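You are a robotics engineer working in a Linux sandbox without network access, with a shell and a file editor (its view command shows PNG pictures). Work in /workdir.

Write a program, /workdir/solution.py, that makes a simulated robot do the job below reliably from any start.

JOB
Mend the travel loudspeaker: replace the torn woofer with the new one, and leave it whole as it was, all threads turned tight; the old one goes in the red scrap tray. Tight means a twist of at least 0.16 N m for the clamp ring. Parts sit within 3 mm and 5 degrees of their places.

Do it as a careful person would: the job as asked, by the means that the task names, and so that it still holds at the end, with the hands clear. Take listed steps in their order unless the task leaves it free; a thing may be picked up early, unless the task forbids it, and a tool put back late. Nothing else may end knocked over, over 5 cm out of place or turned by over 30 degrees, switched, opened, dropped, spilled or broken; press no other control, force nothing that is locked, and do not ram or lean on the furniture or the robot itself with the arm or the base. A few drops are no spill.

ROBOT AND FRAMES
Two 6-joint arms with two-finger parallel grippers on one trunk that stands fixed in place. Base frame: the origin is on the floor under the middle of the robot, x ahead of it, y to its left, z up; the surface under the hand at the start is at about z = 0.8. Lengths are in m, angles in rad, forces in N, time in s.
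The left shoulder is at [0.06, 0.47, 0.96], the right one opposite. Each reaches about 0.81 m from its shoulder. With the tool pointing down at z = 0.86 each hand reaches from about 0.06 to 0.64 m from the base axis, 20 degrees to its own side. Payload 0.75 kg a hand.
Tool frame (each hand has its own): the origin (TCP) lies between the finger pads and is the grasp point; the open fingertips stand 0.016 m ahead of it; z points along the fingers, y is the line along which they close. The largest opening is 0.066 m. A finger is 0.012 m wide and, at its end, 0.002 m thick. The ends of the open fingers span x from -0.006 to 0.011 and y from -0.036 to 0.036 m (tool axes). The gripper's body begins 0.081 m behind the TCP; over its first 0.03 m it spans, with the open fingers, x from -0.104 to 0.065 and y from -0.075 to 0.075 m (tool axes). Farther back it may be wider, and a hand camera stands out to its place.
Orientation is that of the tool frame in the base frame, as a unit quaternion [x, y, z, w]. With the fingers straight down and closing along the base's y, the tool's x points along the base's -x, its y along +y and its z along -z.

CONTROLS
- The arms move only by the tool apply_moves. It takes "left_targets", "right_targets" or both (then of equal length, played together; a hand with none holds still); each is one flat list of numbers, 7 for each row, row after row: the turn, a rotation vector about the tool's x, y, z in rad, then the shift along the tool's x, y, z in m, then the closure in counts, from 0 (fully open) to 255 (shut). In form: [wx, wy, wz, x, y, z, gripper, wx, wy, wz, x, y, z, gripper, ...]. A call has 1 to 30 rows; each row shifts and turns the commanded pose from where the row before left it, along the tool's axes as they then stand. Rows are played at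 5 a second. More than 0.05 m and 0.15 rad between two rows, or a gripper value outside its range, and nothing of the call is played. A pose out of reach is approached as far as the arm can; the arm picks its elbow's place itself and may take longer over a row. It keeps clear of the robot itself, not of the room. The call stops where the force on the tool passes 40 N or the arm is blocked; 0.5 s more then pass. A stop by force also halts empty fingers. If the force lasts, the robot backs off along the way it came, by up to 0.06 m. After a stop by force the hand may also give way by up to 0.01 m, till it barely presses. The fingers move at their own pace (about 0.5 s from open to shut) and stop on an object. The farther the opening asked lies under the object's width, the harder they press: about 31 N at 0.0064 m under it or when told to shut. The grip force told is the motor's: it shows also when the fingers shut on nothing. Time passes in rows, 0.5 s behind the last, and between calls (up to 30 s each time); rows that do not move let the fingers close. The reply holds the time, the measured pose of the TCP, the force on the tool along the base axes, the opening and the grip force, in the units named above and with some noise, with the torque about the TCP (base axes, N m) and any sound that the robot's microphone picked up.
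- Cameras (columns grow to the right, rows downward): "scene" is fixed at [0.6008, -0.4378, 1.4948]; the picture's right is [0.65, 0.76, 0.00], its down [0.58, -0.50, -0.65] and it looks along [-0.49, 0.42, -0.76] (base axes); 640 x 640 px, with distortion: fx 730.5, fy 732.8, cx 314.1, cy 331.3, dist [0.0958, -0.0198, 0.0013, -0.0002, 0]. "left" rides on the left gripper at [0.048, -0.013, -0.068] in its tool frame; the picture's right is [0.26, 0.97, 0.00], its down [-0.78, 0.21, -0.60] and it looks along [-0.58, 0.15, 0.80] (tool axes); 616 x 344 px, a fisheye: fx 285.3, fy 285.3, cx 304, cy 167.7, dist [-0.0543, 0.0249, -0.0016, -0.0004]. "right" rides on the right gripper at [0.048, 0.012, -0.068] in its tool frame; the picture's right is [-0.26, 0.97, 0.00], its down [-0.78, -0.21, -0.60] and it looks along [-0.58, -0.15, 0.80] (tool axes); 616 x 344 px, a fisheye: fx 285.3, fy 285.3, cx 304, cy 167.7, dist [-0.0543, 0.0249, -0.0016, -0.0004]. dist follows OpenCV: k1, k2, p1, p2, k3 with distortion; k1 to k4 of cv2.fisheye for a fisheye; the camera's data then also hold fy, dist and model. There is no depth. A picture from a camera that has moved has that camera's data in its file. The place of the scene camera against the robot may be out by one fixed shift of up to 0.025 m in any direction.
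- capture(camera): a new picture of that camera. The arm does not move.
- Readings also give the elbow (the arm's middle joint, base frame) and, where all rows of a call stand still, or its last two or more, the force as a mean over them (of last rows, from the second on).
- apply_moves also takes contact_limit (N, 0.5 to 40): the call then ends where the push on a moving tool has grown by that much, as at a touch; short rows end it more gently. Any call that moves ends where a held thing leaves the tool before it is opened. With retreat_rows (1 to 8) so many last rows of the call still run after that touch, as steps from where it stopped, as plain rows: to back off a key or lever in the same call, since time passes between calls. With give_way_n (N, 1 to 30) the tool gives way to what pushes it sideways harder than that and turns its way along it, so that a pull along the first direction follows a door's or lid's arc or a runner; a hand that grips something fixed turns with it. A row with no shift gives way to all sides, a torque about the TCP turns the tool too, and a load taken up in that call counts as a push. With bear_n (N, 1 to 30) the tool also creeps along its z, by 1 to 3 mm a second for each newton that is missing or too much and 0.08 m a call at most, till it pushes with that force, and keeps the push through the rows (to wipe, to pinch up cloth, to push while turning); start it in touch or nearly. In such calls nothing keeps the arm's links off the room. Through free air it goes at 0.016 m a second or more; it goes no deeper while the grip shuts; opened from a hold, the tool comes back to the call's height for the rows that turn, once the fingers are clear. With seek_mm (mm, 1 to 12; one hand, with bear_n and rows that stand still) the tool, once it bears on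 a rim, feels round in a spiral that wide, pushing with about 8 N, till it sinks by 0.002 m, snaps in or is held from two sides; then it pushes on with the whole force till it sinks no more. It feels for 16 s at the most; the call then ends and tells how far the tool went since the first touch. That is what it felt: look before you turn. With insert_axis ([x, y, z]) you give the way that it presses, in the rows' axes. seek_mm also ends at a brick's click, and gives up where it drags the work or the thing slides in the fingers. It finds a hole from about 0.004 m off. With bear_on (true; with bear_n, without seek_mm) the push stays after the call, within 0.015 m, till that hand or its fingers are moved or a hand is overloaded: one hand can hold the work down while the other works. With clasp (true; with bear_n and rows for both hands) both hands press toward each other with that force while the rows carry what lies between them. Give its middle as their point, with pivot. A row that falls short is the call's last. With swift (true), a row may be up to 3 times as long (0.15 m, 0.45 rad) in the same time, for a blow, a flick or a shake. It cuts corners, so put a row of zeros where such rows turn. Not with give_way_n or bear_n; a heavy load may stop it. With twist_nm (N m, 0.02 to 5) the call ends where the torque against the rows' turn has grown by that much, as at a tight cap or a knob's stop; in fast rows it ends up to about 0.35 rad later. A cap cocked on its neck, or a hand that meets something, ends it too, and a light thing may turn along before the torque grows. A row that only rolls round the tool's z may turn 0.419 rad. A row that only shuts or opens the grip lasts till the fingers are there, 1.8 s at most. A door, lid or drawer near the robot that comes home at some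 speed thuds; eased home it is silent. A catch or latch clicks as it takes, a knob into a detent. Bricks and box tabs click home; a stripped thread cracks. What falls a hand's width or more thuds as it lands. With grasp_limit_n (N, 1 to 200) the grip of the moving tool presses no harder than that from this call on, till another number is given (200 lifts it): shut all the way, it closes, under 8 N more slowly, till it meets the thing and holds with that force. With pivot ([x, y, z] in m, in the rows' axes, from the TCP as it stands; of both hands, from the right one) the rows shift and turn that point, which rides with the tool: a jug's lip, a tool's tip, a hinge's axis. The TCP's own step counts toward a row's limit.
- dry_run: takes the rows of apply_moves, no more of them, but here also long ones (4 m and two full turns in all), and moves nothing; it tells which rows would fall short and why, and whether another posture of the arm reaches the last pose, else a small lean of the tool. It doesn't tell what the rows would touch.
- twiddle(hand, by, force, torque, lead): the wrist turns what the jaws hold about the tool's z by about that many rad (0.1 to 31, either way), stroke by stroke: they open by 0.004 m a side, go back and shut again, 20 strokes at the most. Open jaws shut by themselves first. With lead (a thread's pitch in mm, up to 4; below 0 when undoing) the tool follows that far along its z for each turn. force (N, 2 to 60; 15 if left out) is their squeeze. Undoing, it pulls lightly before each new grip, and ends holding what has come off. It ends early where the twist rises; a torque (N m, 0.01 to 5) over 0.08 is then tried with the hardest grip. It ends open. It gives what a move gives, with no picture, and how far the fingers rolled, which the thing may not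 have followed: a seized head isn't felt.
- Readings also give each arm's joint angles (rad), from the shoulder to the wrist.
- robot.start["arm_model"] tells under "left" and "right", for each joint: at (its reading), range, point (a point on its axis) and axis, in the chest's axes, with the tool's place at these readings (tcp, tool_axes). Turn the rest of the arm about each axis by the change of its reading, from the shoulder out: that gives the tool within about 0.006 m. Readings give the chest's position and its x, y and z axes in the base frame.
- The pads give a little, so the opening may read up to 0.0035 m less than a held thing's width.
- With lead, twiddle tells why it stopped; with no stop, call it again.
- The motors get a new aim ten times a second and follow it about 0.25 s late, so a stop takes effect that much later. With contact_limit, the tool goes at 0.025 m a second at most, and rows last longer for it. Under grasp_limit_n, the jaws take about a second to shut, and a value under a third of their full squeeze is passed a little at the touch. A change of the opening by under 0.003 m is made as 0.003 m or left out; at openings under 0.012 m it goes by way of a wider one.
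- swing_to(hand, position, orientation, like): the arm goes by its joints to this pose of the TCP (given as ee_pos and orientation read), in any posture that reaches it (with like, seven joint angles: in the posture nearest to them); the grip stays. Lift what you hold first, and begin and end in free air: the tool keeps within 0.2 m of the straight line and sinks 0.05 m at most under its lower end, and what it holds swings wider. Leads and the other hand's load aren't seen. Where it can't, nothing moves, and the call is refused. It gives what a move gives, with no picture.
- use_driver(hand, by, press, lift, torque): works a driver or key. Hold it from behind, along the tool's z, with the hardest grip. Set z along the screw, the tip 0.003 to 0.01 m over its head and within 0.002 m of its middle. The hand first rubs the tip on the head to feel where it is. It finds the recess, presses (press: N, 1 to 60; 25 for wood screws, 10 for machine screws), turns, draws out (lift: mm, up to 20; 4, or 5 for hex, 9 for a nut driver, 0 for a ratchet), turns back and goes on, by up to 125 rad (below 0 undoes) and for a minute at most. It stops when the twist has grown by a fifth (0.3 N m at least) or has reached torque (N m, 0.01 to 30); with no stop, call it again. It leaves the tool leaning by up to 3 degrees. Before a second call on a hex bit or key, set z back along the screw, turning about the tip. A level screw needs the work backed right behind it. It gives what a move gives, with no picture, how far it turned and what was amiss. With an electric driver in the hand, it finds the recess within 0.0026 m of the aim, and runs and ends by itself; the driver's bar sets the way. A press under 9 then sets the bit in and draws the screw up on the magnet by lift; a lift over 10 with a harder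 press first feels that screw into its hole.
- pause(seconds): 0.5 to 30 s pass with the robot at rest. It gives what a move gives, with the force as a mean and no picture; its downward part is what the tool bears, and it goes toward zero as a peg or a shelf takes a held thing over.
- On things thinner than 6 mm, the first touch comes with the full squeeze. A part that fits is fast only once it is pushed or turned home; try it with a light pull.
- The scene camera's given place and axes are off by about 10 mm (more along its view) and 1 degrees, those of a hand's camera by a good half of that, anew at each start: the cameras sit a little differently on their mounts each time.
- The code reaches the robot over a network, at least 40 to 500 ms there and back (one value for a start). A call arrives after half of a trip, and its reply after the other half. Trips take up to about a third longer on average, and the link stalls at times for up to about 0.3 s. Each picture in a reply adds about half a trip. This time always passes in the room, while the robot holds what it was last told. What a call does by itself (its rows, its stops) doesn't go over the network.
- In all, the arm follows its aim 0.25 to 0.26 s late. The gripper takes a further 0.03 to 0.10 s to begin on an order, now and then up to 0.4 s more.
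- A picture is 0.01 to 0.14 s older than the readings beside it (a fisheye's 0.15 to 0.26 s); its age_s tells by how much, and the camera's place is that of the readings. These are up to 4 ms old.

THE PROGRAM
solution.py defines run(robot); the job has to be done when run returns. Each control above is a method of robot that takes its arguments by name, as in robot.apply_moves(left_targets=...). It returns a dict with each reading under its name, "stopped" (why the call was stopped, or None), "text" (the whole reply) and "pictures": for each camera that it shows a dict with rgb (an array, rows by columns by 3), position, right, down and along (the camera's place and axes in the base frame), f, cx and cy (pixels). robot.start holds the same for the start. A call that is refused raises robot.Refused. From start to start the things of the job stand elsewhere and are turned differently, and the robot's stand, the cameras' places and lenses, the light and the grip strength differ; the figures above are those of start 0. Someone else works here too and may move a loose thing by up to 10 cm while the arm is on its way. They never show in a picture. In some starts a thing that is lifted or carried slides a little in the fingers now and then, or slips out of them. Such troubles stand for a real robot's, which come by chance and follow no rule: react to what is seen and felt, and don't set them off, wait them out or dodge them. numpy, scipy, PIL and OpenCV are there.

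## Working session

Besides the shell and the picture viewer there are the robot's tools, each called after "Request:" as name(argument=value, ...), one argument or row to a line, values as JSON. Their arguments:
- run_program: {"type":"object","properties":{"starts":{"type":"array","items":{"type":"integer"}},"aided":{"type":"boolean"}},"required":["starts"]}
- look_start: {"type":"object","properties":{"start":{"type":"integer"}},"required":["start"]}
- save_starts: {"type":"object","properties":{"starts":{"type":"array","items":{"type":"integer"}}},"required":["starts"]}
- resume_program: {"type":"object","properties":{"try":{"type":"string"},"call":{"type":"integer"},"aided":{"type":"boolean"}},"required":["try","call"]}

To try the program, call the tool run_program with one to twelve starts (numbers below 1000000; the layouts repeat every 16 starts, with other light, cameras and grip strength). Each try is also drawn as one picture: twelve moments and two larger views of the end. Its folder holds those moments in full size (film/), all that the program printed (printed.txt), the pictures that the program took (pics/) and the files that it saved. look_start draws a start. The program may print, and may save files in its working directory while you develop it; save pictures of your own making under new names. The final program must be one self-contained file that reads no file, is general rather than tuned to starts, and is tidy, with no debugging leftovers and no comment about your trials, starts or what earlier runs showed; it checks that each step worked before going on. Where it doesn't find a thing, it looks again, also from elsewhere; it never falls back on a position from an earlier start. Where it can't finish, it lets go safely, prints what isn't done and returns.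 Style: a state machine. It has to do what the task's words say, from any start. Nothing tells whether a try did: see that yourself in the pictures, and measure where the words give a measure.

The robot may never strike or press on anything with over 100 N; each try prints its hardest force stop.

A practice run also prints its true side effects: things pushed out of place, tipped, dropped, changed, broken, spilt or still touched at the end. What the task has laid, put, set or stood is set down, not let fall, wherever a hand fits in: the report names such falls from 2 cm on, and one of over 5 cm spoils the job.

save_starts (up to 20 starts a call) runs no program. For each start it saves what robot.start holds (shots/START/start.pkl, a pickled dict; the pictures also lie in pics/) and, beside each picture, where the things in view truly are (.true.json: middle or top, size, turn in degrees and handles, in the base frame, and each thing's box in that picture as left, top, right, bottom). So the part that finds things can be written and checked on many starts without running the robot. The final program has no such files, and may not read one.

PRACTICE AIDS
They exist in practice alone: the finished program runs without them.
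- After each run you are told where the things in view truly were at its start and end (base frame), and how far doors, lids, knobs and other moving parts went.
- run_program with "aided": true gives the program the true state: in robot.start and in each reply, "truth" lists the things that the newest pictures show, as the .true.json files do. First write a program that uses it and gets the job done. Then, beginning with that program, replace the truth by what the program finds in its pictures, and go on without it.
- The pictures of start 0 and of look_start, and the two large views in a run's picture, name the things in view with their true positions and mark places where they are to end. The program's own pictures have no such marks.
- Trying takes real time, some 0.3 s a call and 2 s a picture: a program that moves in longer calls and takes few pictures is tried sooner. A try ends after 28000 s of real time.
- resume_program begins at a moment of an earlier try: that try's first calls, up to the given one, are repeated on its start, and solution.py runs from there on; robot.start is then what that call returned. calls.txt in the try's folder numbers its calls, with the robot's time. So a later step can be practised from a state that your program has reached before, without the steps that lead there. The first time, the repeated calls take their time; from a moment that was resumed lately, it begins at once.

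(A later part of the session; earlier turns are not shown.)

```bash
cd /workdir/dev/src; cat 30_things.py 35_strays.py
```

```text
# ---------------------------------------------------------------- the loudspeaker's case
# Its frame stands on the bench under the woofer's axis, with x toward the label.

CASE_ENDS = (-0.035, 0.097)
CASE_HALF_WIDTH = 0.031
CASE_CORNER = 0.0092
CASE_TOP = 0.042
CASE_BEVEL = 0.0018
CASE_FOOT = 0.005
LABEL = (0.035, 0.093, -0.008, 0.026)
CASE_MIDDLE = X * 0.031


def rounded_rim(x0, x1, half_width, corner):
    """Points round a rectangle with rounded corners, and their outward normals."""
    x0, x1, y = x0 + corner, x1 - corner, half_width - corner
    corners = np.array([[x1, y, 0], [x0, y, 0], [x0, -y, 0], [x1, -y, 0]])
    cores, normals = [], []
    for index in range(4):
        first, last = corners[index], corners[(index + 1) % 4]
        for share in np.linspace(0, 1, 8)[1:-1]:
            cores.append(first)
            normals.append(about_z((index + share) * np.pi / 2)[:, 0])
        for share in np.linspace(0, 1, int(np.linalg.norm(last - first) / 0.0024)):
            cores.append(first + share * (last - first))
            normals.append(about_z((index + 1) * np.pi / 2)[:, 0])
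    return np.array(cores) + np.array(normals) * corner, np.array(normals)


def label_rim():
    x0, x1, y0, y1 = LABEL
    corners = np.array([[x1, y1, CASE_TOP], [x0, y1, CASE_TOP], [x0, y0, CASE_TOP], [x1, y0, CASE_TOP]])
    points, normals = [], []
    for index, count in enumerate((30, 18, 30, 18)):
        first, last = corners[index], corners[(index + 1) % 4]
        points.append(first + np.linspace(0.06, 0.94, count)[:, None] * (last - first))
        normals.append(np.tile(np.cross(Z, unit(last - first)), (count, 1)))
    return np.concatenate(points), np.concatenate(normals)


def case_outline(outermost, screens=()):
    """The case's silhouette and its label's border, less what its outermost part and the parts in `screens` hide."""
    rim, rim_normals = rounded_rim(*CASE_ENDS, CASE_HALF_WIDTH, CASE_CORNER)
    label, label_normals = label_rim()

    def outline(view, frame):
        eye = apply(inverse(frame), view.frame[:3, 3])
        aside = ((eye - rim) * rim_normals).sum(1)
        slope = np.arctan2(np.maximum(-aside, 0), eye[2] - CASE_TOP)[:, None]
        top = rim + Z * CASE_TOP + CASE_BEVEL * ((np.cos(slope) - 1) * rim_normals + (np.sin(slope) - 1) * Z)
        points = np.r_[np.where(aside[:, None] > 0, rim + Z * CASE_FOOT, top), label]
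        normals = np.r_[rim_normals, label_normals]
        hidden = behind(eye, points, pose(), outermost.radius + 0.002, CASE_TOP + 0.002, outermost.seat + 0.004)
        for part, top in screens:
            hidden |= behind(eye, points, inverse(frame) @ top, part.radius + 0.002, -part.height - 0.001, 0.001)
        points, normals = points[~hidden], normals[~hidden]
        return [Contour(points, np.cross(Z, normals), normals, view.colour[..., 0], view.teal, view.pale, blind=view.dark)]
    return outline


def turned_about(frame, point, yaw):
    return frame @ pose(point) @ flat_pose(0, 0, 0, yaw) @ pose(-point)


def search_case(view, outline, guess, reach, height, yaw):
    """Find the case within about `reach`, `height` (m) and `yaw` (rad) of the guess."""
    frames = [turned_about(guess, CASE_MIDDLE, angle) for angle in span(yaw, 0.09)]
    shifts = grid(span(reach, 0.005), span(reach, 0.005), span(height, 0.012))
    frame = search_outline(view, frames, outline, shifts, 0.004)
    frames = [turned_about(frame, CASE_MIDDLE, angle) for angle in span(0.06, 0.03)]
    shifts = grid(span(0.006, 0.0015), span(0.006, 0.0015), span(min(height, 0.008), 0.004))
    return search_outline(view, frames, outline, shifts, 0.0018)


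def find_case(view, outline):
    """The case anywhere in the picture, from its teal patches."""
    patches = cv2.morphologyEx((view.teal > 0.5).astype(np.uint8), cv2.MORPH_CLOSE, np.ones((7, 7)))
    _, _, stats, centres = cv2.connectedComponentsWithStats(patches)
    found = []
    for index in 1 + np.argsort(-stats[1:, cv2.CC_STAT_AREA])[:5]:
        place = view.on_level(centres[index], TABLE + 0.03)
        if stats[index, cv2.CC_STAT_AREA] < 150 or not in_work_area(place):
            continue
        guess = flat_pose(*place[:2], TABLE) @ pose(-CASE_MIDDLE)
        start = search_case(view, outline, guess, 0.04, 0.0, np.pi)
        seen = fit_outline(view, start, outline, spread(0.02, 0.02, 1.5, 8))
        if seen and seen.support >= 70:
            found.append(seen)
    return max(found, key=lambda seen: seen.support, default=None)


def in_work_area(place):
    return 0.12 < place[0] < 0.75 and abs(place[1]) < 0.55


# ---------------------------------------------------------------- the loose parts
# Their frames stand at the middle of their top face.

@dataclass(frozen=True)
class Part:
    name: str
    radius: float
    height: float
    seat: float = 0.0       # the height of its top over the bench, when it is in its place
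    grip: float = 0.0       # how far below its top the fingertips take it


GRILLE = Part("grille", 0.029, 0.0205, 0.0625, 0.0165)
RING = Part("clamp ring", 0.0255, 0.016, 0.059, 0.012)
TORN = Part("torn woofer", 0.02, 0.025, 0.056, 0.0055)
NEW = Part("new woofer", 0.02, 0.025, 0.056, 0.0065)
TRAY = Part("scrap tray", 0.05, 0.024)
SPEAKER = Part("loudspeaker", 0.066, CASE_TOP)
NECK = Part("neck", 0.022, 0.006, 0.048, 0.0045)
TRAY_FLOOR = 0.004
THREAD_LENGTH = 0.0045
THREAD_PITCH = 0.0015
ROUND = circle(72)


def facing(view, frame, points, normals):
    """Which points of an upright wall face the camera."""
    return ((apply(inverse(frame), view.frame[:3, 3]) - points) * normals).sum(1) > 0


def wall_outline(view, frame, rim, normals, depth, *images):
    """A wall's silhouette: its top edge on the far side, its foot on the near side."""
    points = rim - Z * depth * facing(view, frame, rim, normals)[:, None]
    return Contour(points, np.cross(Z, normals), normals, *images)


def circle_outline(radius, depth, *images, normals=ROUND):
    return Contour(normals * radius - Z * depth, np.cross(Z, normals), normals, *images)


def ring_outline(view, frame):
    """Those edges of the ring's top face behind which no wall shows: the far rim, and the near side of the hole."""
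    far = ROUND[~facing(view, frame, ROUND * 0.04, ROUND)]
    near = ROUND[facing(view, frame, ROUND * 0.0, ROUND)]
    return [circle_outline(RING.radius, 0.0, -view.warmth, view.orange, 1 - view.orange, normals=far),
            circle_outline(0.0172, 0.0, view.warmth, 1 - view.orange, view.orange, normals=near)]


def new_outline(view, frame):
    return [circle_outline(0.01425, 0.0015, -view.warmth, view.yellow, 1 - view.yellow)]


def tray_outline(view, frame):
    rim, normals = rounded_rim(-TRAY.radius, TRAY.radius, TRAY.radius, 0.008)
    return [wall_outline(view, frame, rim, normals, TRAY.height - 0.002, -view.warmth, view.red, 1 - view.red)]


OUTLINES = {RING: ring_outline, NEW: new_outline, TRAY: tray_outline}


def see_part(view, part, guess, reach, height=0.001, tilt=1.0):
    """The part within `reach` of the guess, at about its height (m) and tilt (degrees); or None."""
    if part is GRILLE:
        return see_grille(view, guess, reach) or see_grille(view, guess, reach, bright=True)
    outline, start = OUTLINES[part], guess
    height = min(height, 0.001) if part is NEW else height      # its cone is too small to tell the distance
    turns, fine = (span(np.pi / 4, 0.13), 0.003) if part is TRAY else ([0.0], 0.0015)
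    for wide, step, width in ((reach, 2.4 * fine, 1.4 * fine), (min(reach, 0.006), 0.8 * fine, fine)):
        shifts = grid(span(wide, step), span(wide, step), span(2 * height, 0.005) if height > 0.002 else [0.0])
        shifts = shifts[view.shows(view.pixels(start[:3, 3] + shifts), -20)]
        if not len(shifts):
            return None
        start = search_outline(view, [start @ flat_pose(0, 0, 0, yaw) for yaw in turns], outline, shifts, width)
        turns = np.array(turns)[abs(np.array(turns)) < 0.01]
    best = None
    for shift in np.r_[[0 * X], circle(4) * 0.003]:
        seen = fit_outline(view, shifted(start, shift), outline, spread(0.01, height, tilt, 10))
        if seen and (not best or seen.support > best.support):
            best = seen
        if best and best.share > 0.8:
            break
    return best if best and best.support >= 36 and best.share > (0.7 if part is RING else 0.55) else None


def spot_part(view, part, height):
    """Sightings of the part anywhere in the picture, standing upright with its top at that height."""
    if part is GRILLE:
        blue = view.colour[..., 2]
        marks = cv2.blur(cv2.morphologyEx(blue, cv2.MORPH_BLACKHAT, np.ones((7, 7))) * view.neutral, (15, 15)) > 0.07
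    else:
        marks = {RING: view.orange, NEW: view.yellow, TRAY: view.red}[part] > 0.5
    _, _, stats, centres = cv2.connectedComponentsWithStats(marks.astype(np.uint8))
    found = []
    for index in 1 + np.argsort(-stats[1:, cv2.CC_STAT_AREA])[:20]:
        place = view.on_level(centres[index], height)
        size = (part.radius * view.focal[0] / np.linalg.norm(place - view.frame[:3, 3])) ** 2 * np.pi
        if in_work_area(place) and 0.12 < stats[index, cv2.CC_STAT_AREA] / size < 3:
            found.append(see_part(view, part, pose(place), 0.8 * part.radius))
    return sorted((seen for seen in found if seen and seen.share > 0.75), key=lambda seen: -seen.support)


# ---------------------------------------------------------------- the grille's holes

HOLE_PITCH = 0.0042
HOLE_REACH = 5.8
SIXTH = np.exp(1j * np.pi / 3)
LATTICE = grid(np.arange(-14, 15), np.arange(-14, 15)) @ [1, SIXTH]


def hole_spots(view, bright):
    """The middles of dark spots; with `bright`, also of those through which the bench shines."""
    blue = view.rgb[..., 2]
    if bright:
        face = cv2.medianBlur(view.rgb.astype(np.uint8), 17).astype(np.float32)
        depth = ndimage.gaussian_filter(np.minimum(abs(view.rgb - face).max(2) / (face.max(2) + 12), 0.3), 1.3) * 2.5
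    else:
        around = cv2.morphologyEx(blue, cv2.MORPH_CLOSE, cv2.getStructuringElement(cv2.MORPH_ELLIPSE, (11, 11)))
        depth = ndimage.gaussian_filter((around - blue) / (around + 12), 0.5)
    peaks = np.argwhere((depth == ndimage.maximum_filter(depth, 5)) & (depth > 0.22))
    spots, window = peaks[:, ::-1].astype(float), grid(span(3, 0.5), span(3, 0.5))
    window = window[np.linalg.norm(window, axis=1) <= 3]
    for _ in range(4):
        values = sample(depth, spots[:, None] + window)
        weight = np.clip(values - 0.5 * values.max(1, keepdims=True), 1e-9, None)
        spots += weight @ window / weight.sum(1, keepdims=True)
    return spots[view.shows(spots, 4)]


def number_holes(places):
    """Lattice coordinates of spots given as complex places, and which spots lie on the lattice."""
    steps = places[:, None] - places
    close = (abs(steps) > 0.55 * HOLE_PITCH) & (abs(steps) < 1.4 * HOLE_PITCH)
    order = (close * (steps / (abs(steps) + 1e-9)) ** 6).sum(1)
    order = (abs(steps) < 2.5 * HOLE_PITCH) @ order
    seed = abs(order).argmax()
    if abs(order[seed]) < 25:
        return None
    near = abs(steps[seed]) < 2.5 * HOLE_PITCH
    guess = (places - places[seed]) / (abs(steps)[near][close[near]].mean() * np.exp(1j * np.angle(order[seed]) / 6))
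    x, y = guess.real, guess.imag
    for radius in (1.9, 3.2, 5, 8, 12):
        numbers = LATTICE[abs(guess[:, None] - LATTICE).argmin(1)]
        good = (abs(guess - numbers) < 0.28) & (abs(numbers) < radius)
        terms = np.stack([x * 0 + 1, x, y] + ([x * x, x * y, y * y] if radius > 4 else []), 1)
        guess = terms @ np.linalg.lstsq(terms[good], numbers[good], rcond=None)[0]
    good = (abs(guess - numbers) < 0.2) & ((close & good).sum(1) >= 2)
    counts = (abs(numbers[good, None] - LATTICE) < HOLE_REACH).sum(0)
    if np.sort(counts)[-2] > counts.max() - 2:
        return None
    numbers = numbers - LATTICE[counts.argmax()]
    return numbers, good & (abs(numbers) < HOLE_REACH)


def see_grille(view, guess, reach, bright=False):
    """The grille's pose from its holes, at the one of its six equal turns nearest the guess."""
    spots = hole_spots(view, bright)
    back = inverse(guess)
    eye, rays = apply(back, view.frame[:3, 3]), view.rays(spots) @ back[:3, :3].T
    places = (eye + rays * eye[2] / np.maximum(-rays[:, 2:], 1e-3))[:, :2] @ [1, 1j]
    near = abs(places) < HOLE_REACH * HOLE_PITCH + reach
    numbered = number_holes(places[near]) if near.sum() >= 40 else None
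    if numbered is None:
        return None
    numbers, good = numbered
    numbers, places, spots = numbers[good], places[near][good], spots[near][good]
    scale, middle = np.polyfit(numbers, places, 1)
    numbers = numbers * np.exp(1j * (np.angle(scale) - wrap(np.angle(scale), np.pi / 3))) * HOLE_PITCH
    holes = np.repeat(np.c_[numbers.real, numbers.imag, np.zeros(len(numbers))], 2, axis=0)
    frame = guess @ flat_pose(middle.real, middle.imag, 0, wrap(np.angle(scale), np.pi / 3))
    for cutoff in (40, 4, 1.2):
        frame, covariance, miss = adjust(view, frame, frame, spread(1, 1, 90, 90), apply(frame, holes),
                                         np.tile(np.eye(2), (len(spots), 1)), np.repeat(spots, 2, axis=0), cutoff, 0.0)
    support = int((np.linalg.norm(miss.reshape(-1, 2), axis=1) < 0.7).sum())
    return Sighting(frame, covariance / 16, support, support / 121) if support >= 50 else None


# ---------------------------------------------------------------- parts in any pose
# A part is a solid of revolution. Each band of its profile runs on to a corner (radius, depth in mm) and has a look.

WOOFER_BODY = [(20, 0, "black"), (20, 6, "black"), (14, 15, "black"), (13, 15.2, "metal"), (13, 24.8, "metal"), (0, 25, "metal")]
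PROFILES = {GRILLE: [(0, 0.2, None), (25, 0, "holes"), (29, 0.2, "metal"), (29, 20.5, "metal"), (27, 20.3, "metal"),
                     (27, 2, "metal"), (0, 1.8, "holes")],
            RING: [(17.2, 0.2, None), (25.5, 0, "orange"), (25.5, 16, "knurl"), (22.4, 15.8, "orange"), (22.4, 3.2, "knurl"),
                   (17.2, 3, "knurl"), (17.2, 0.2, "knurl")],
            NEW: [(0, 0, None), (5.7, 1.7, "black"), (14.25, 1.5, "yellow"), *WOOFER_BODY],
            TORN: [(0, 1.7, None), (15, 1.5, "paper"), *WOOFER_BODY]}
TELLING = {GRILLE: ["holes"], RING: ["orange"], NEW: ["black", "yellow"], TORN: ["black"]}
LEAST_MATCH = {GRILLE: (0.17, -0.3), RING: (0.2, -0.03), NEW: (0.0, -0.03), TORN: (0.0, -0.03)}
LINES = (np.ones((1, 11)), np.ones((11, 1)), np.eye(9), np.eye(9)[::-1])
BENCH_EDGE = 0.2
MAGNET_RADIUS = 0.013
RESTING_TILTS = np.radians([0, 67, 90, 180])
ALL_AXES = np.concatenate([circle(int(32 * np.sin(tilt)) + 1) * np.sin(tilt) + Z * np.cos(tilt) for tilt in np.linspace(0, np.pi, 17)])
MAP_STEP = 0.004
MAP_SHAPE = (140, 260)
MAP = grid(*(np.arange(count) * MAP_STEP for count in MAP_SHAPE), [0.0]) + [0.16, -0.52, TABLE]     # points all over the bench


def evidence(view, look):
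    """For each pixel, how far it speaks for (up to 1) or against (down to -1) a surface with that look."""
    brightness = view.smooth.max(0)
    if look in ("orange", "yellow"):
        return 2 * getattr(view, look) - 1
    if look == "knurl":
        return np.maximum(2 * view.orange - 1, view.dull * (1 - view.teal) * (1 - view.red) - 1.1)
    if look == "holes":
        blue = view.colour[..., 2]
        around = np.min([cv2.morphologyEx(blue, cv2.MORPH_CLOSE, line.astype(np.uint8)) for line in LINES], axis=0)
        return 2 * ramp(cv2.blur((around - blue) / (around + 0.1), (11, 11)), 0.012, 0.04) * (1 - view.teal) * (1 - view.red) - 1
    plain = ramp(view.saturation, 0.45, 0.3) * (1 - view.teal)
    if look == "black":
        return 2 * plain * ramp(brightness, 0.75, 0.35) - 1
    if look == "paper":
        return plain * (1 + 0.6 * ramp(brightness, 0.95, 0.75)) - 1
    return plain * (0.95 + 0.2 * ramp(brightness, 1.0, 0.8)) - 1


def first_band(profile, eyes, rays):
    """The number of the band that each ray meets first, or 0; eyes and rays are in the part's frame, in mm."""
    (ex, ey, ez), (rx, ry, rz) = np.moveaxis(eyes, -1, 0), np.moveaxis(rays, -1, 0)
    flat, cross, aside = rx * rx + ry * ry, ex * rx + ey * ry, ex * ex + ey * ey
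    nearest, band = np.full(rx.shape, np.inf), np.zeros(rx.shape, int)
    for index, ((r0, d0, _), (r1, d1, _)) in enumerate(zip(profile, profile[1:]), 1):
        slope = (r1 - r0) / (d0 - d1)
        radius, growth = r0 + slope * (ez + d0), slope * rz
        a, b = flat - growth * growth, cross - radius * growth
        square = b * b - a * (aside - radius * radius)
        root = np.sqrt(np.abs(square))
        for distance in ((-b - root) / a, (-b + root) / a):
            hit = (square > 0) & (distance < nearest) & (abs(ez + distance * rz + (d0 + d1) / 2) < abs(d1 - d0) / 2)
            nearest[hit], band[hit] = distance[hit], index
    return band


def axes_along(up):
    """Axes with this z, and with a level y; for one direction or a stack of them."""
    side = unit(np.cross(Z, up) + Y * 1e-9)
    return np.stack([np.cross(side, up), side, up], -1)


def extent(part, up):
    """How far the part reaches below and above the middle of its top face, when its axis points along `up`."""
    radii, depths = np.array([corner[:2] for corner in PROFILES[part]]).T * 1e-3
    rise, lean = np.asarray(up)[..., 2:], np.linalg.norm(np.asarray(up)[..., :2], axis=-1, keepdims=True)
    return (radii * lean + depths * rise).max(-1), (radii * lean - depths * rise).max(-1)


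def middle_of(part, frame):
    return apply(frame, -Z * part.height / 2)


def upright(frame):
    return tilt_of(frame) < np.radians(12)


def on_case(part, frame):
    return frame[2, 3] - extent(part, frame[:3, 2])[0] > TABLE + 0.028


def resting(part, point, tilt=0.0):
    """The poses, all round, in which the part rests on the point with that tilt."""
    poses = []
    for heading, signed in grid(HEADINGS, [tilt, -tilt]) if tilt else grid(HEADINGS[::2], [0.0]):
        axes = about_z(heading) @ about_y(signed)
        poses.append(pose(point + axes[:, 2] * [1, 1, 0] * part.height / 2 + Z * extent(part, axes[:, 2])[0], axes))
    return poses


class Window:
    """A square bundle of a view's rays round a point, with what their pixels say for each look of a part and for edges."""

    def __init__(self, view, part, point, half, count):
        self.part, self.point, self.count, self.pitch = part, point, count, 2 * half / (count - 1)
        self.eye = view.frame[:3, 3]
        self.axes = axes_along(unit(point - self.eye))
        points = apply(pose(point, self.axes), grid(*[np.linspace(-half, half, count)] * 2, [0.0]))
        self.rays, pixels = unit(points - self.eye), view.pixels(points).reshape(count, count, 2)
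        blur = 0.45 * self.pitch * view.focal[0] / np.linalg.norm(point - self.eye)
        looks = list(dict.fromkeys(look for _, _, look in PROFILES[part]))
        self.faces = np.array([looks.index(look) for _, _, look in PROFILES[part]])
        votes = [sample(cv2.GaussianBlur(evidence(view, look), (0, 0), blur), pixels) for look in looks[1:]]
        shades = np.log([sample(cv2.GaussianBlur(shade, (0, 0), blur), pixels) + 0.1 for shade in cv2.split(view.colour)])
        steps = [np.tanh(np.linalg.norm(shades - np.roll(shades, -1, axis), axis=0) / 0.5) - 0.35 for axis in (1, 2)]
        self.shown = view.shows(pixels) * sample(view.clear, pixels)
        self.images = np.r_[np.minimum(votes, 0.4), steps] * self.shown
        size = part.radius / self.pitch
        self.weights = np.r_[np.full(len(votes), 1 / (np.pi * size ** 2)), [1 / (8 * size)] * 2]

    def layers(self, middles, ups):
        """For each pose of the part, where its looks and its edges would show."""
        axes = axes_along(ups)
        eyes = np.einsum("hi,hij->hj", self.eye - middles - ups * self.part.height / 2, axes)[:, None] * 1e3
        faces = self.faces[first_band(PROFILES[self.part], eyes, self.rays @ axes)].reshape(-1, self.count, self.count)
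        return np.stack([faces == face for face in range(1, self.faces.max() + 1)]
                        + [faces != np.roll(faces, -1, axis) for axis in (1, 2)], 1)

    def score(self, middles, ups):
        return (self.layers(middles, ups) * self.images).sum((2, 3)) @ self.weights

    def scan(self, middles, ups):
        """Rough scores for many places (columns) with each axis (rows), got by sliding its layers over the window."""
        layers = self.layers(self.point, ups)[..., ::-1, ::-1] * self.weights[:, None, None]
        maps = signal.fftconvolve(layers, self.images[None], "same", axes=(2, 3)).sum(1)
        cells = (middles - self.point) @ self.axes[:, :2] / self.pitch + self.count // 2
        return np.array([sample(image.T, places) for image, places in zip(maps, cells)])

    def match(self, middle, up):
        """The mean vote for the part's looks, and the vote for its edges that holds on three quarters of its sides."""
        layers = self.layers(middle[None], up[None])[0]
        cells = np.indices(layers.shape[1:]).T - np.mean(np.nonzero(layers[:-2].any(0)), axis=1)
        sectors = (np.angle(cells @ [1, 1j]).T * 4 / np.pi).round().astype(int) % 8
        votes, weights = layers * self.images, layers * self.shown + 1e-6
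        edges, counts = (np.bincount(sectors.ravel(), image[-2:].sum(0).ravel(), 8) for image in (votes, weights))
        return votes[:-2].sum() / weights[:-2].sum(), np.sort((edges - 0.3) / (counts + 3))[2]


def locate(views, part, guess, reach, any_tilt=True):
    """The pose within about `reach` of the guess that best explains the views, or None."""
    centre = middle_of(part, guess)
    low, high = TABLE + np.array([CASE_TOP - 0.012, CASE_TOP + 0.018] if on_case(part, guess) else [0.0, TRAY_FLOOR])

    def rest_height(ups):
        return extent(part, ups)[0] - ups[:, 2] * part.height / 2

    def leaning(ups):
        return 0.2 * np.minimum(abs(np.arccos(ups[:, 2:].clip(-1, 1)) - RESTING_TILTS).min(1), 0.25)

    ups = ALL_AXES if any_tilt else guess[None, :3, 2]
    places = grid(centre[0] + span(reach, 0.002), centre[1] + span(reach, 0.002), np.arange(low + 0.002, high, 0.008))
    places = places[places[:, 0] > min(BENCH_EDGE, centre[0])]
    middles = places + Z * rest_height(ups)[:, None, None]
    scores = np.mean([Window(view, part, centre, 1.3 * part.radius + reach, 49).scan(middles, ups) for view in views], axis=0)
    best = np.argsort(leaning(ups) - scores.max(1))[:30]
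    middles, ups = middles[best, scores[best].argmax(1)], ups[best]
    windows = [Window(view, part, middles[0], 1.3 * part.radius + 0.008, 41) for view in views]
    random = np.random.default_rng(0)
    for stage, scatter in enumerate(0.7 ** np.arange(6)):
        picks = random.integers(len(middles), size=200)
        middles = np.r_[middles, middles[picks] + random.normal(0, 0.002 * scatter, (len(picks), 3))]
        ups = np.r_[ups, unit(ups[picks] + random.normal(0, (0.12 if any_tilt else 0.03) * scatter, (len(picks), 3)))]
        foot = middles[:, 2] - rest_height(ups)
        score = np.mean([window.score(middles, ups) for window in windows], axis=0)
        best = np.argsort(20 * abs(foot - foot.clip(low, high)) + leaning(ups) - score)[:20 - 3 * stage]
        middles, ups = middles[best], ups[best]
    match = np.mean([window.match(middles[0], ups[0]) for window in windows], axis=0)
    return placed(middles[0], axes_along(ups[0]), -Z * part.height / 2) if all(match > LEAST_MATCH[part]) else None


def identify(views, part, guess):
    """The pose of a part that may lie anyhow: from its sharp marks where its top faces up, else from its whole shape."""
    frame = locate(views, part, guess, 0.025)
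    rough = guess if frame is None else frame
    if part is TORN or (part is RING and tilt_of(rough) > 0.7):
        return frame
    starts = [pose(middle_of(part, rough) + Z * part.height / 2)] + [rough] * bool(0.1 < tilt_of(rough) < 0.7)
    for view in views:
        for start in starts:
            seen = see_part(view, part, start, 0.012, 0.003, 6)
            if seen and seen.share > 0.75 and seen.frame[2, 3] > TABLE + part.height - 0.007:
                return seen.frame
    return frame


def likely_places(view, part):
    """Points on the bench at which the view shows a patch of the part's size and look."""
    points = MAP + Z * 0.015
    pixels = view.pixels(points)
    image = cv2.GaussianBlur(np.max([evidence(view, look) for look in TELLING[part]], axis=0), (0, 0), 1.0)
    shown = (view.shows(pixels) * sample(view.clear, pixels)).reshape(MAP_SHAPE)
    plan, size = sample(image, pixels).reshape(MAP_SHAPE) * shown, part.radius / MAP_STEP
    inner, outer = (ndimage.gaussian_filter(plan, width) / (ndimage.gaussian_filter(shown, width) + 0.05)
                    for width in (0.7 * size, 2 * size))
    patch = (inner - outer) * shown
    return points[((patch == ndimage.maximum_filter(patch, int(2 * size))) & (patch > 0.25)).ravel()]
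```

```bash
cd /workdir/dev/src; cat 40_arm.py 45_space.py
```

```text
# ---------------------------------------------------------------- the arms

FRICTION_BAND = np.array([2.5, 18.5, 4.5, 2.5, 4.5, 3.0]) * 1e-3   # how far a joint trails its aim
LEAST_STEP = np.array([1.5, 3.0, 2.0, 2.0, 2.0, 6.0]) * 1e-3
STIFFNESS = np.array([130.0, 150.0, 370.0, 40.0, 95.0, 40.0])      # N m per rad
WRIST_ROLL = np.eye(6)[5]
WIDEST = 0.066


class Trouble(Exception):
    """A step did not work; the job goes on from what is then seen."""


class Arm:
    """One arm: its readings, the error of those readings, and moves that allow for joint friction."""

    def __init__(self, robot, name, start):
        self.robot, self.name = robot, name
        self.side = 1 if name == "left" else -1
        self.signs = np.array([-self.side, 1, 1, -self.side, 1, -self.side])
        shoulder = np.array(start["arm_model"][name]["point"][1]) @ np.array(start["chest axes"])
        self.chain = Chain(shoulder + start["chest position"])
        self.error = np.zeros(9)        # joint offsets, then a shift of the whole arm
        self.other = None
        self.closure = 0.0
        self.heard = ""
        self.read(start)
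        self.aim = self.q.copy()
        self.stated_mount = inverse(self.chain.forward(self.q)) @ View(start["pictures"][name]).frame
        self.mount = self.stated_mount

    def read(self, reply):
        self.q = np.delete(reply[self.name + "_joint angles"], 2) * self.signs
        self.refine(pose(reply[self.name + "_ee_pos"], Rotation.from_quat(reply[self.name + "_orientation"]).as_matrix()))
        self.opening = reply[self.name + "_grip_width"]
        self.force = np.array(reply[self.name + "_force"])
        self.torque = np.array(reply[self.name + "_ft_torque"])

    def refine(self, read_tool):
        """The stated tool pose is steadier than the stated joint angles."""
        weight = np.array([1, 1, 1, 0.2, 0.2, 0.2])
        rows = self.chain.jacobian(self.q) * weight[:, None]
        miss = gap(read_tool, self.chain.forward(self.q)) * weight
        self.q = self.q + np.linalg.solve(rows.T @ rows + 1e-4 * np.eye(6), rows.T @ miss)

    def tool(self, q=None):
        """Where the tool truly is at these joint readings."""
        return shifted(self.chain.forward((self.q if q is None else q) + self.error[:6]), self.error[6:])

    def joints_for(self, tool, near=None):
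        """The joint readings at which the tool truly has that pose, or None."""
        q = self.chain.solve(shifted(tool, -self.error[6:]), None if near is None else near + self.error[:6])
        return None if q is None else q - self.error[:6]

    def sag(self, q):
        lever = np.linalg.norm((self.chain.forward(q)[:3, 3] - self.chain.shoulder)[:2])
        return np.array([0, 0.047 * lever, 0.007, 0, 0, 0])

    def picture(self):
        picture = self.robot.capture(camera=self.name)["pictures"][self.name]
        self.refine(View(picture).frame @ inverse(self.stated_mount))
        return picture

    def look(self):
        picture = self.picture()
        view = View(picture, self.tool() @ self.mount)
        mask_fingers(view, self.tool(), self.opening)
        return view

    def command(self, method, **arguments):
        reply = getattr(self.robot, method)(**arguments)
        self.read(reply)
        self.other.read(reply)
        self.heard += str(reply.get("heard") or "")
        return reply

    def anchor(self, aim):
        """Command these joint aims outright; rows are relative, and their small errors add up."""
        aim = np.clip(aim, JOINT_LOW + 0.02, JOINT_HIGH - 0.02)
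        tool = self.chain.forward(aim)
        try:
            self.command("swing_to", hand=self.name, position=tool[:3, 3].tolist(),
                         orientation=Rotation.from_matrix(tool[:3, :3]).as_quat().tolist(),
                         like=np.insert(aim * self.signs, 2, 0.0).tolist())
            self.aim = aim
        except self.robot.Refused:      # a swing wants more room round the other hand than rows do
            self.play([aim])

    def relax(self):
        """Command the pose at which the arm is at rest where it stands."""
        self.anchor(self.q - self.sag(self.q))

    def play(self, aims, rest=0, **options):
        """Send the commanded pose through these joint aims; tells whether the twist limit ended the move."""
        aims = list(aims) + [aims[-1]] * rest
        rows, last, ends = [], self.aim, []
        for aim in aims:
            step = gap(self.chain.forward(aim), self.chain.forward(last))
            count = int(max(np.linalg.norm(step[:3]) / 0.045, abs(aim - last).max() / 0.14, np.linalg.norm(step[3:]) / 0.14)) + 1
            if np.allclose(aim[:5], last[:5], rtol=0, atol=1e-9):
                count = int(abs(aim[5] - last[5]) / 0.3) + 1
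            ends += list(np.linspace(last, aim, count + 1)[1:])
            last = aim
        for first, second in zip([self.aim] + ends, ends):
            step = inverse(self.chain.forward(first)) @ self.chain.forward(second)
            rows.append([*turn_vector(step[:3, :3]), *step[:3, 3], self.closure])
        for index in range(0, len(rows), 30):
            targets = {self.name + "_targets": np.ravel(rows[index:index + 30]).tolist()}
            reply = self.command("apply_moves", **targets, **options)
            self.aim = ends[index:index + 30][-1]
            if reply["stopped"]:
                self.aim, self.other.aim = self.q.copy(), self.other.q.copy()
                if "torque" in reply["stopped"]:
                    self.relax()
                    return True
                raise Trouble(f"the {self.name} arm was {reply['stopped'].split(';')[0]}")
            if "out of reach" in reply["text"]:
                raise Trouble(f"the {self.name} arm fell short")
        return False

    def follow(self, path, rest=0):
        """Take the joints along the path, each aimed ahead by the band in which friction holds it."""
        lead, last, aims = np.zeros(6), self.q, []
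        for q in path:
            moves = abs(q - last) > LEAST_STEP
            lead, last = np.where(moves, np.sign(q - last) * FRICTION_BAND, lead), np.where(moves, q, last)
            if not aims and len(path) > 1:
                aims.append(self.q + lead - self.sag(self.q))
            aims.append(q + lead - self.sag(q))
        self.play(aims, rest)

    def line(self, tool, step=0.02, start=None):
        """Joint readings along a straight way to that pose, or None where the arm can't follow it."""
        q = self.q if start is None else start
        first = self.tool(q)
        way = gap(tool, first)
        count = int(max(np.linalg.norm(way[:3]) / step, np.linalg.norm(way[3:]) / 0.12)) + 1
        path = []
        for share in np.linspace(0, 1, count + 1)[1:]:
            q = self.joints_for(nudge(first, way * share), q)
            if joint_room(q) < 0.02:
                return None
            path.append(q)
        return path

    def move(self, tool, step=0.02, rest=0):
        path = self.line(tool, step)
        if path is None:
            raise Trouble(f"the {self.name} arm can't reach its next pose")
        self.follow(path, rest)

    def settle(self, tool, across=0.001, height=0.0015):
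        """Move to the pose and trim, with as few joints as will do, until the tool is there."""
        self.anchor(self.aim)
        self.move(tool, step=0.004, rest=1)
        allowed = np.r_[across, across, height, np.radians([0.9, 0.9, 2.0])]
        lead, last, calm = np.zeros(6), np.zeros(6), False
        for slack in np.r_[np.ones(8), np.linspace(1, 2.5, 14)]:
            miss = gap(tool, self.tool()) / allowed
            there = max(np.hypot(*miss[:2]), abs(miss[2]), np.hypot(*miss[3:5]), abs(miss[5])) < slack + 0.25 * calm
            if there and calm:
                return
            if there:       # a joint that is still aimed ahead would creep on
                neutral = self.q - self.sag(self.q)
                self.play([np.clip(self.aim, neutral - FRICTION_BAND / 2, neutral + FRICTION_BAND / 2)], rest=1)
            else:
                step = self.trim(self.chain.jacobian(self.q + self.error[:6]) / allowed[:, None], miss)
                lead = np.where(step * last > 0, lead + 0.6 * step, 0.8 * np.sign(step) * FRICTION_BAND)
                self.play([self.q + step + lead - self.sag(self.q)], rest=1)
                last = step
            calm = there
        raise Trouble(f"the {self.name} hand doesn't get to its place")

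    @staticmethod
    def trim(rows, miss):
        """The joint step that best makes up the miss, given that each joint it moves adds its own scatter."""
        def outcome(used):
            step = np.zeros(6)
            step[used] = np.linalg.lstsq(rows[:, used], miss, rcond=None)[0]
            return ((rows @ step - miss) ** 2).sum() + 0.4 * ((rows * LEAST_STEP)[:, used] ** 2).sum(), step
        choices = grid(*[[False, True]] * 6)[1:]
        return min(map(outcome, choices), key=lambda found: found[0])[1]

    def set_opening(self, opening, force=200):
        self.closure = float(np.clip(255 * (1 - opening / WIDEST), 0, 255))
        self.play([self.aim], grasp_limit_n=force)

    def grip(self):
        """Shut the fingers softly, so that they centre what they meet, and then firmly."""
        self.set_opening(0.0, force=4)
        self.play([self.aim], rest=1, grasp_limit_n=200)

    def release(self):
        """Open by degrees and with a light downward push, so that nothing drops or is jolted."""
        self.push(-Z * 3)
        self.set_opening(min(self.opening + 0.004, WIDEST))
        self.set_opening(WIDEST)

    def holds(self, part):
        radii = (part.radius, MAGNET_RADIUS) if part in (NEW, TORN) else (part.radius,)
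        return self.closure > 0 and any(abs(self.opening + 0.0015 - 2 * radius) < 0.003 for radius in radii)

    def push(self, force, point=None, torques=(0 * Z,)):
        """Make the tool, which something holds where it is, push with that force, through each of the torques."""
        give = self.chain.jacobian(self.q + self.error[:6], point).T / STIFFNESS[:, None]
        self.play([self.q - self.sag(self.q) + give @ np.r_[force, torque] for torque in torques], rest=1)

    def roll_to(self, angle):
        self.play([self.aim + WRIST_ROLL * (angle - self.q[5])], rest=1)

    def roll_friction(self):
        """The twist that the wrist reads when it rolls clockwise in free air."""
        readings = []
        for _ in range(5):
            self.play([self.aim + WRIST_ROLL * 0.03], rest=1)
            readings.append(self.torque @ -self.tool()[:3, 2])
        return max(*readings, 0.0)

    def screw(self, centre, angle, step=0.13, **options):
        """Turn the hand clockwise about the upright through `centre`, keeping up its push."""
        tool, q, aims = self.tool(), self.q, []
        for turned in np.linspace(0, angle, int(abs(angle) / step) + 2)[1:]:
            q = self.joints_for(pose(centre) @ flat_pose(0, 0, 0, -turned) @ pose(-centre) @ tool, q)
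            if joint_room(q) < 0.02:
                raise Trouble(f"the {self.name} arm can't follow the turn")
            aims.append(self.aim + q - self.q)
        return self.play(aims, rest=1, **options)


# ---------------------------------------------------------------- room for the hands

TIP = np.array([0.0037, 0.0, 0.016])
TIP_CORNERS = np.array([[-0.001, 0.0, 0.016], [0.0085, 0.0, 0.016]])


@dataclass
class Solid:
    """An upright block with rounded corners."""
    owner: object
    frame: np.ndarray
    half: tuple
    corner: float
    top: float

    def distance(self, points):
        """How far the points are from its outline, as seen from above."""
        local = apply(inverse(self.frame), points)[..., :2]
        return np.linalg.norm(np.maximum(abs(local) - self.half, 0), axis=-1) - self.corner


def hand_balls(opening, camera):
    """Balls (x, y, z, radius) that cover the hand, in the tool frame; the four near the fingertips come last."""
    half = opening / 2
    body = [(0, -0.05, -0.105, 0.032), (0, 0, -0.105, 0.036), (0, 0.05, -0.105, 0.032), (0, 0, -0.155, 0.04),
            (0, 0, -0.205, 0.042), (-0.075, 0, -0.12, 0.038), (camera[0] + 0.006, camera[1], camera[2] - 0.008, 0.018)]
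    finger = [(0.002, 0.016, -0.058, 0.027), (0.002, 0.009, -0.027, 0.016), (0.003, 0.004, -0.006, 0.009),
              (0.0037, 0.001, 0.011, 0.005)]
    return np.array(body + [(x, side * (half + y), z, r) for x, y, z, r in finger for side in (-1, 1)])


def arm_balls(arm, q, opening):
    tool, points, _ = arm.chain.links(q + arm.error[:6])
    balls = hand_balls(opening, arm.mount[:3, 3])
    links = np.r_[np.linspace(points[1], points[2], 5), np.linspace(points[2], points[3], 6)[1:-1]]
    centres = np.r_[links, apply(tool, balls[:, :3])] + arm.error[6:]
    return np.c_[centres, np.r_[np.full(len(links), 0.045), balls[:, 3]]]


def ball_gap(first, second):
    """The least gap between two sets of balls; either may be a stack of sets."""
    offsets = first[..., :, None, :] - second[..., None, :, :]
    radii = first[..., :, None, 3] + second[..., None, :, 3]
    return (np.linalg.norm(offsets[..., :3], axis=-1) - radii).min((-1, -2))


def solid_gap(balls, solids):
    gaps = [np.hypot(np.maximum(solid.distance(balls[:, :3]), 0), np.maximum(balls[:, 2] - solid.top, 0)) for solid in solids]
    return (np.min(gaps, axis=0) - balls[:, 3]).min()


def lift_needed(balls, solids, floor, margin):
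    """How far the balls must rise to be above the floor, and clear of the solids by the margin."""
    lift = floor + balls[:, 3] - balls[:, 2]
    for solid in solids:
        overlap = (balls[:, 3] + margin) ** 2 - np.maximum(solid.distance(balls[:, :3]), 0) ** 2
        lift = np.maximum(lift, np.where(overlap > 0, solid.top + np.sqrt(abs(overlap)) - balls[:, 2], 0))
    return max(lift.max(), 0.0)


def hand_axes(heading, lean):
    """Fingers down and closing level, their tips leaning toward the heading."""
    return about_z(heading) @ about_y(np.pi - lean)


def heading_of(tool):
    return np.arctan2(-tool[0, 1], tool[1, 1])


def lowest_corner(axes, up=Z):
    return TIP_CORNERS[(TIP_CORNERS @ (up @ axes)).argmin()]


def grasp_pose(part, frame, axes, across=0.003):
    """The tool's pose when it holds the part by the end that faces it, `across` along the pads' width."""
    face, up = frame[:3, 3], frame[:3, 2]
    if up @ axes[:, 2] > 0:
        face, up = face - up * part.height, -up
    pad = np.array([across, 0.0, TIP[2] - part.grip / 2])
    return placed(face - up * (part.grip + (lowest_corner(axes, up) - pad) @ (up @ axes)), axes, pad)


def held_frame(tool, frame):
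    """The part's frame in the tool's. One that isn't upright counts as turned with its y along the tool's."""
    held = inverse(tool) @ frame
    return held if upright(frame) else held @ flat_pose(0, 0, 0, wrap(np.arctan2(-held[1, 0], held[1, 1]), np.pi))


def posture_ok(q, margin=0.1):
    return joint_room(q) > margin and q[2] > JOINT_LOW[2] + 0.3 and q[4] > 0.3 and abs(q[3]) < 1.5
```

```bash
cd /workdir/dev/src; cat 50_cell.py
```

```text
# ---------------------------------------------------------------- what is known of the arms and the bench

ERROR_SPREAD = np.r_[np.radians([2.5, 1.0, 1.5, 3.5, 3.5, 3.0]), 0.004, 0.004, 0.003]
ROBOT_BASE = Solid(None, pose(), (BENCH_EDGE, 0.65), 0.0, TABLE + 0.035)


class Place(Enum):
    CASE = "seated in the speaker"
    BENCH = "on the bench, or loose on the speaker"
    TRAY = "in the tray"
    HAND = "in a hand"
    UNKNOWN = "out of sight"


class Cell:
    """Where the things are, and one Kalman filter over both arms' reading errors and the case's place."""

    def __init__(self, robot):
        self.robot = robot
        self.left, self.right = self.hands = [Hand(self, name) for name in ("left", "right")]
        self.left.other, self.right.other = self.right, self.left
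        self.case = None
        self.doubt = np.diag(np.r_[ERROR_SPREAD, ERROR_SPREAD, 0.02, 0.02, 0.05] ** 2)
        self.where = dict.fromkeys((SPEAKER, NEW, TRAY), Place.UNKNOWN) | dict.fromkeys((GRILLE, RING, TORN), Place.CASE)
        self.frames = {}
        self.handled = {RING}
        self.bare = np.zeros(len(MAP), bool)

    def case_may_have_moved(self, distance):
        self.doubt[18:, 18:] += np.diag([distance, distance, distance * 8]) ** 2

    def learn(self, arm, seen):
        """Take in a sighting of the case; returns the case's pose as that arm now places it."""
        in_tool = inverse(arm.tool()) @ seen.frame
        first = 9 * self.hands.index(arm)
        rows = np.zeros((6, 21))
        rows[:, first:first + 6] = -arm.chain.jacobian(arm.q + arm.error[:6], seen.frame[:3, 3])
        rows[:3, first + 6:first + 9] = -np.eye(3)
        rows[[0, 1, 5], [18, 19, 20]] = 1
        noise = seen.covariance + np.diag(spread(0.0005, 0.0005, 0.2, 0.25) ** 2)
        self.doubt[first:first + 9, first:first + 9] += np.diag((0.03 * ERROR_SPREAD) ** 2)
        miss = gap(seen.frame, self.case)
        if miss @ np.linalg.solve(rows @ self.doubt @ rows.T + noise, miss) > 30:
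            self.case_may_have_moved(0.1)
        total = rows @ self.doubt @ rows.T + noise
        if miss @ np.linalg.solve(total, miss) < 40:
            gain = self.doubt @ rows.T @ np.linalg.inv(total)
            change = gain @ miss
            self.doubt = self.doubt - gain @ rows @ self.doubt
            self.left.error, self.right.error = self.left.error + change[:9], self.right.error + change[9:18]
            self.case = nudge(self.case, np.array([*change[18:20], 0, 0, 0, change[20]]))
        return arm.tool() @ in_tool

    def case_outline(self, screens=()):
        return case_outline(self.outermost(), screens)

    def measure_case(self, view, reach, screens=()):
        """The best sighting of the case at its known place, else within about `reach`, else anywhere in the view."""
        outline = self.case_outline(screens)
        known = fit_outline(view, self.case, outline, spread(0.004, 0.003, 1.0, 3))
        searched = search_case(view, outline, self.case, reach, min(reach, 0.024), 8 * reach)
        fits = [known, fit_outline(view, searched, outline, spread(0.01, 0.25 * reach, 90 * reach, 6))]
        if not any(fit and fit.share > 0.55 for fit in fits):
            fits.append(find_case(view, outline))
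        fits = [fit for fit in fits if fit and fit.share > 0.4 and fit.support >= (30 if fit is known else 50)]
        seen = max(fits, key=lambda fit: fit.support * (1.25 if fit is known else 1), default=None)
        grille = seen and self.untouched(GRILLE) and see_grille(view, seen.frame @ pose(Z * GRILLE.seat), 0.012)
        if grille:
            foot = grille.frame @ pose(-Z * GRILLE.seat)
            foot = foot @ flat_pose(0, 0, 0, yaw_of(inverse(foot) @ seen.frame))
            tilt = np.degrees(np.sqrt(grille.covariance[3, 3] + grille.covariance[4, 4]))
            firm = fit_outline(view, foot, outline, spread(0.0003, 0.0003, tilt, 3), (3.5, 2.5))
            if firm and firm.support > 0.8 * seen.support:
                return firm
        return seen if seen and np.linalg.eigvalsh(seen.covariance[:3, :3]).max() < 0.0025 ** 2 else None

    def sight_case(self, arm, view, reach=0.012, screens=()):
        """The case's pose as measured in this view, whose own pose is brought up to date; or None."""
        seen = self.measure_case(view, reach, screens)
        if seen is None:
            return None
        neck = self.learn(arm, seen) @ pose(Z * NECK.seat)
        view.frame = arm.tool() @ arm.mount
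        arm.sightings += 1
        return levelled(neck) @ pose(-Z * NECK.seat)

    def scene(self):
        """A view from the scene camera, set right by the case where that shows in it."""
        view = View(self.robot.capture(camera="scene")["pictures"]["scene"])
        seen = find_case(view, self.case_outline()) if self.where[SPEAKER] is Place.BENCH else None
        if seen and np.linalg.norm(gap(self.case, seen.frame)[:3]) < 0.06:
            view.frame = shifted(view.frame, gap(self.case, seen.frame)[:3])
        return view

    def lose(self, part):
        self.where[part] = Place.UNKNOWN
        raise Trouble(f"the {part.name} is not where it was")

    def untouched(self, part):
        """Whether the part still sits in the case exactly as it was found."""
        return self.where[part] is Place.CASE and part not in self.handled

    def outermost(self):
        """The part that covers the others in the case."""
        return next((part for part in (GRILLE, RING, TORN, NEW) if self.where[part] is Place.CASE), NECK)

    def seat(self, part):
        return self.case @ pose(Z * part.seat)

    def frame_of(self, part):
        """Where the part was last known to be, or None."""
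        if part is SPEAKER:
            return self.case
        return self.seat(part) if part is NECK or self.where[part] is Place.CASE else self.frames.get(part)

    def note(self, part, frame):
        """Keep in mind that the part lies there, out of its seat."""
        if part is SPEAKER:
            self.where[part], self.case = Place.BENCH, flat_pose(*frame[:2, 3], TABLE, yaw_of(frame))
            self.case_may_have_moved(0.02)
            return
        in_tray = part is not TRAY and self.in_tray(middle_of(part, frame)) and not on_case(part, frame)
        self.where[part] = Place.TRAY if in_tray else Place.BENCH
        if part is TRAY or (upright(frame) and not on_case(part, frame)):
            frame = flat_pose(*frame[:2, 3], TABLE + part.height + TRAY_FLOOR * in_tray, yaw_of(frame))
        self.frames[part] = frame

    def astray(self, part):
        """Whether the part has fallen over, or lies loose on the speaker."""
        return (part in PROFILES and self.where[part] in (Place.BENCH, Place.TRAY)
                and (not upright(self.frames[part]) or on_case(part, self.frames[part])))

    def taken(self, point, part):
        """Whether some other part is known to lie at the point."""
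        return any(apart(point, self.frames[other][:3, 3]) < 0.025 for other in (GRILLE, RING, TORN, NEW)
                   if other is not part and self.where[other] in (Place.BENCH, Place.TRAY))

    def spot(self, view, part):
        """A sighting of the part standing anywhere on the bench, or None."""
        return next((seen for seen in spot_part(view, part, TABLE + part.height)
                     if (seen.support >= 100 if part is TRAY else not self.taken(seen.frame[:3, 3], part))), None)

    def clues(self, view, part):
        """Rough poses at which the view seems to show a part that may have fallen, those nearest its last place first."""
        if part is not TORN and (seen := self.spot(view, part)):
            yield seen.frame
        starts = [pose(point + Z * part.height / 2) for point in likely_places(view, part)]
        starts.append(self.case @ pose(X * 0.06 + Z * (CASE_TOP + part.height)))
        if part.seat > self.outermost().seat:
            starts.append(shifted(self.seat(part), Z * 0.005))
        starts = [start for start in starts if view.shows(view.pixels(start[:3, 3]), 15)
                  and ROBOT_BASE.distance(start[:3, 3]) > 0 and not self.taken(start[:3, 3], part)]
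        for start in sorted(starts, key=lambda start: apart(start[:3, 3], self.frames.get(part, self.case)[:3, 3]))[:5]:
            frame = locate([view], part, start, 0.025)
            if frame is not None and not self.taken(frame[:3, 3], part):
                yield start

    def notice(self, view):
        """Bring the places of the tray and the new woofer up to date, where they stand in this view."""
        for part in (TRAY, NEW):
            if self.where[part] in (Place.BENCH, Place.UNKNOWN) and part not in self.handled:
                if seen := self.spot(view, part):
                    self.note(part, seen.frame)

    def in_tray(self, point):
        return TRAY in self.frames and abs(apply(inverse(self.frames[TRAY]), point)[:2]).max() < TRAY.radius

    def solids(self, without=()):
        found = [ROBOT_BASE]
        if self.case is not None:
            outer = self.outermost()
            half = (np.diff(CASE_ENDS)[0] / 2 - CASE_CORNER, CASE_HALF_WIDTH - CASE_CORNER)
            found += [Solid(SPEAKER, self.case @ pose(CASE_MIDDLE), half, CASE_CORNER, TABLE + CASE_TOP + 0.002),
                      Solid(NECK, self.case, (0, 0), outer.radius, TABLE + outer.seat + THREAD_LENGTH * (outer is RING))]
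        for part, frame in self.frames.items():
            if part is TRAY and self.where[part] is Place.BENCH:
                found += [Solid(TRAY, frame @ flat_pose(0, 0, 0, side) @ pose(X * 0.048), (0, 0.048), 0.002, frame[2, 3])
                          for side in np.arange(4) * np.pi / 2]
            elif self.where[part] in (Place.BENCH, Place.TRAY):
                top = frame[2, 3] + extent(part, frame[:3, 2])[1]
                found.append(Solid(part, pose(middle_of(part, frame)), (0, 0), part.radius + 0.004 * self.astray(part), top))
        return [solid for solid in found if solid.owner not in without]

    def obstacles(self, part, frame):
        """What a hand has to keep clear of, when it holds the part there."""
        if apart(frame[:3, 3], self.case[:3, 3]) < 0.02:
            return self.solids([part, SPEAKER, NECK])
        return self.solids([part, SPEAKER] if on_case(part, frame) else [part])

    def map_bench(self, view):
        """Mark as bare bench what looks bright and colourless in this view."""
        pixels = view.pixels(MAP)
        sight = MAP - view.frame[:3, 3]
        near = view.shows(pixels) & (np.linalg.norm(sight, axis=1) < 3 * view.frame[2, 3] - 3 * TABLE)
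        self.bare |= near & (sample(view.smooth.min(0) * view.neutral, pixels) > 0.72)

    def bare_radius(self, bare):
        """For each place of the map, how far the bench is bare all round it."""
        bare = ndimage.binary_closing(bare.reshape(MAP_SHAPE))
        return ndimage.distance_transform_edt(bare).ravel() * MAP_STEP

    def free_spots(self, part, hands):
        """Places where the part can be set down for these hands, the handiest first."""
        room = np.min([solid.distance(MAP) for solid in self.solids([part])], axis=0) - part.radius
        bare = self.bare_radius(self.bare) - part.radius
        cost = apart(MAP, self.case[:3, 3]) + 3 * np.maximum(0.035 - room, 0) + 3 * np.maximum(0.02 - bare, 0)
        cost += 3 * np.maximum(0.05 + part.radius - ROBOT_BASE.distance(MAP), 0)
        for hand in hands:
            cost += 2 * np.maximum(hand.stretch(MAP) - 0.53, 0)
        cost[(room < 0.015) | (bare < 0.004)] = np.inf
        while np.isfinite(cost.min()):
            spot = MAP[cost.argmin()]
            cost[apart(MAP, spot) < 0.02] = np.inf
            if not self.in_tray(spot):
                yield spot
```

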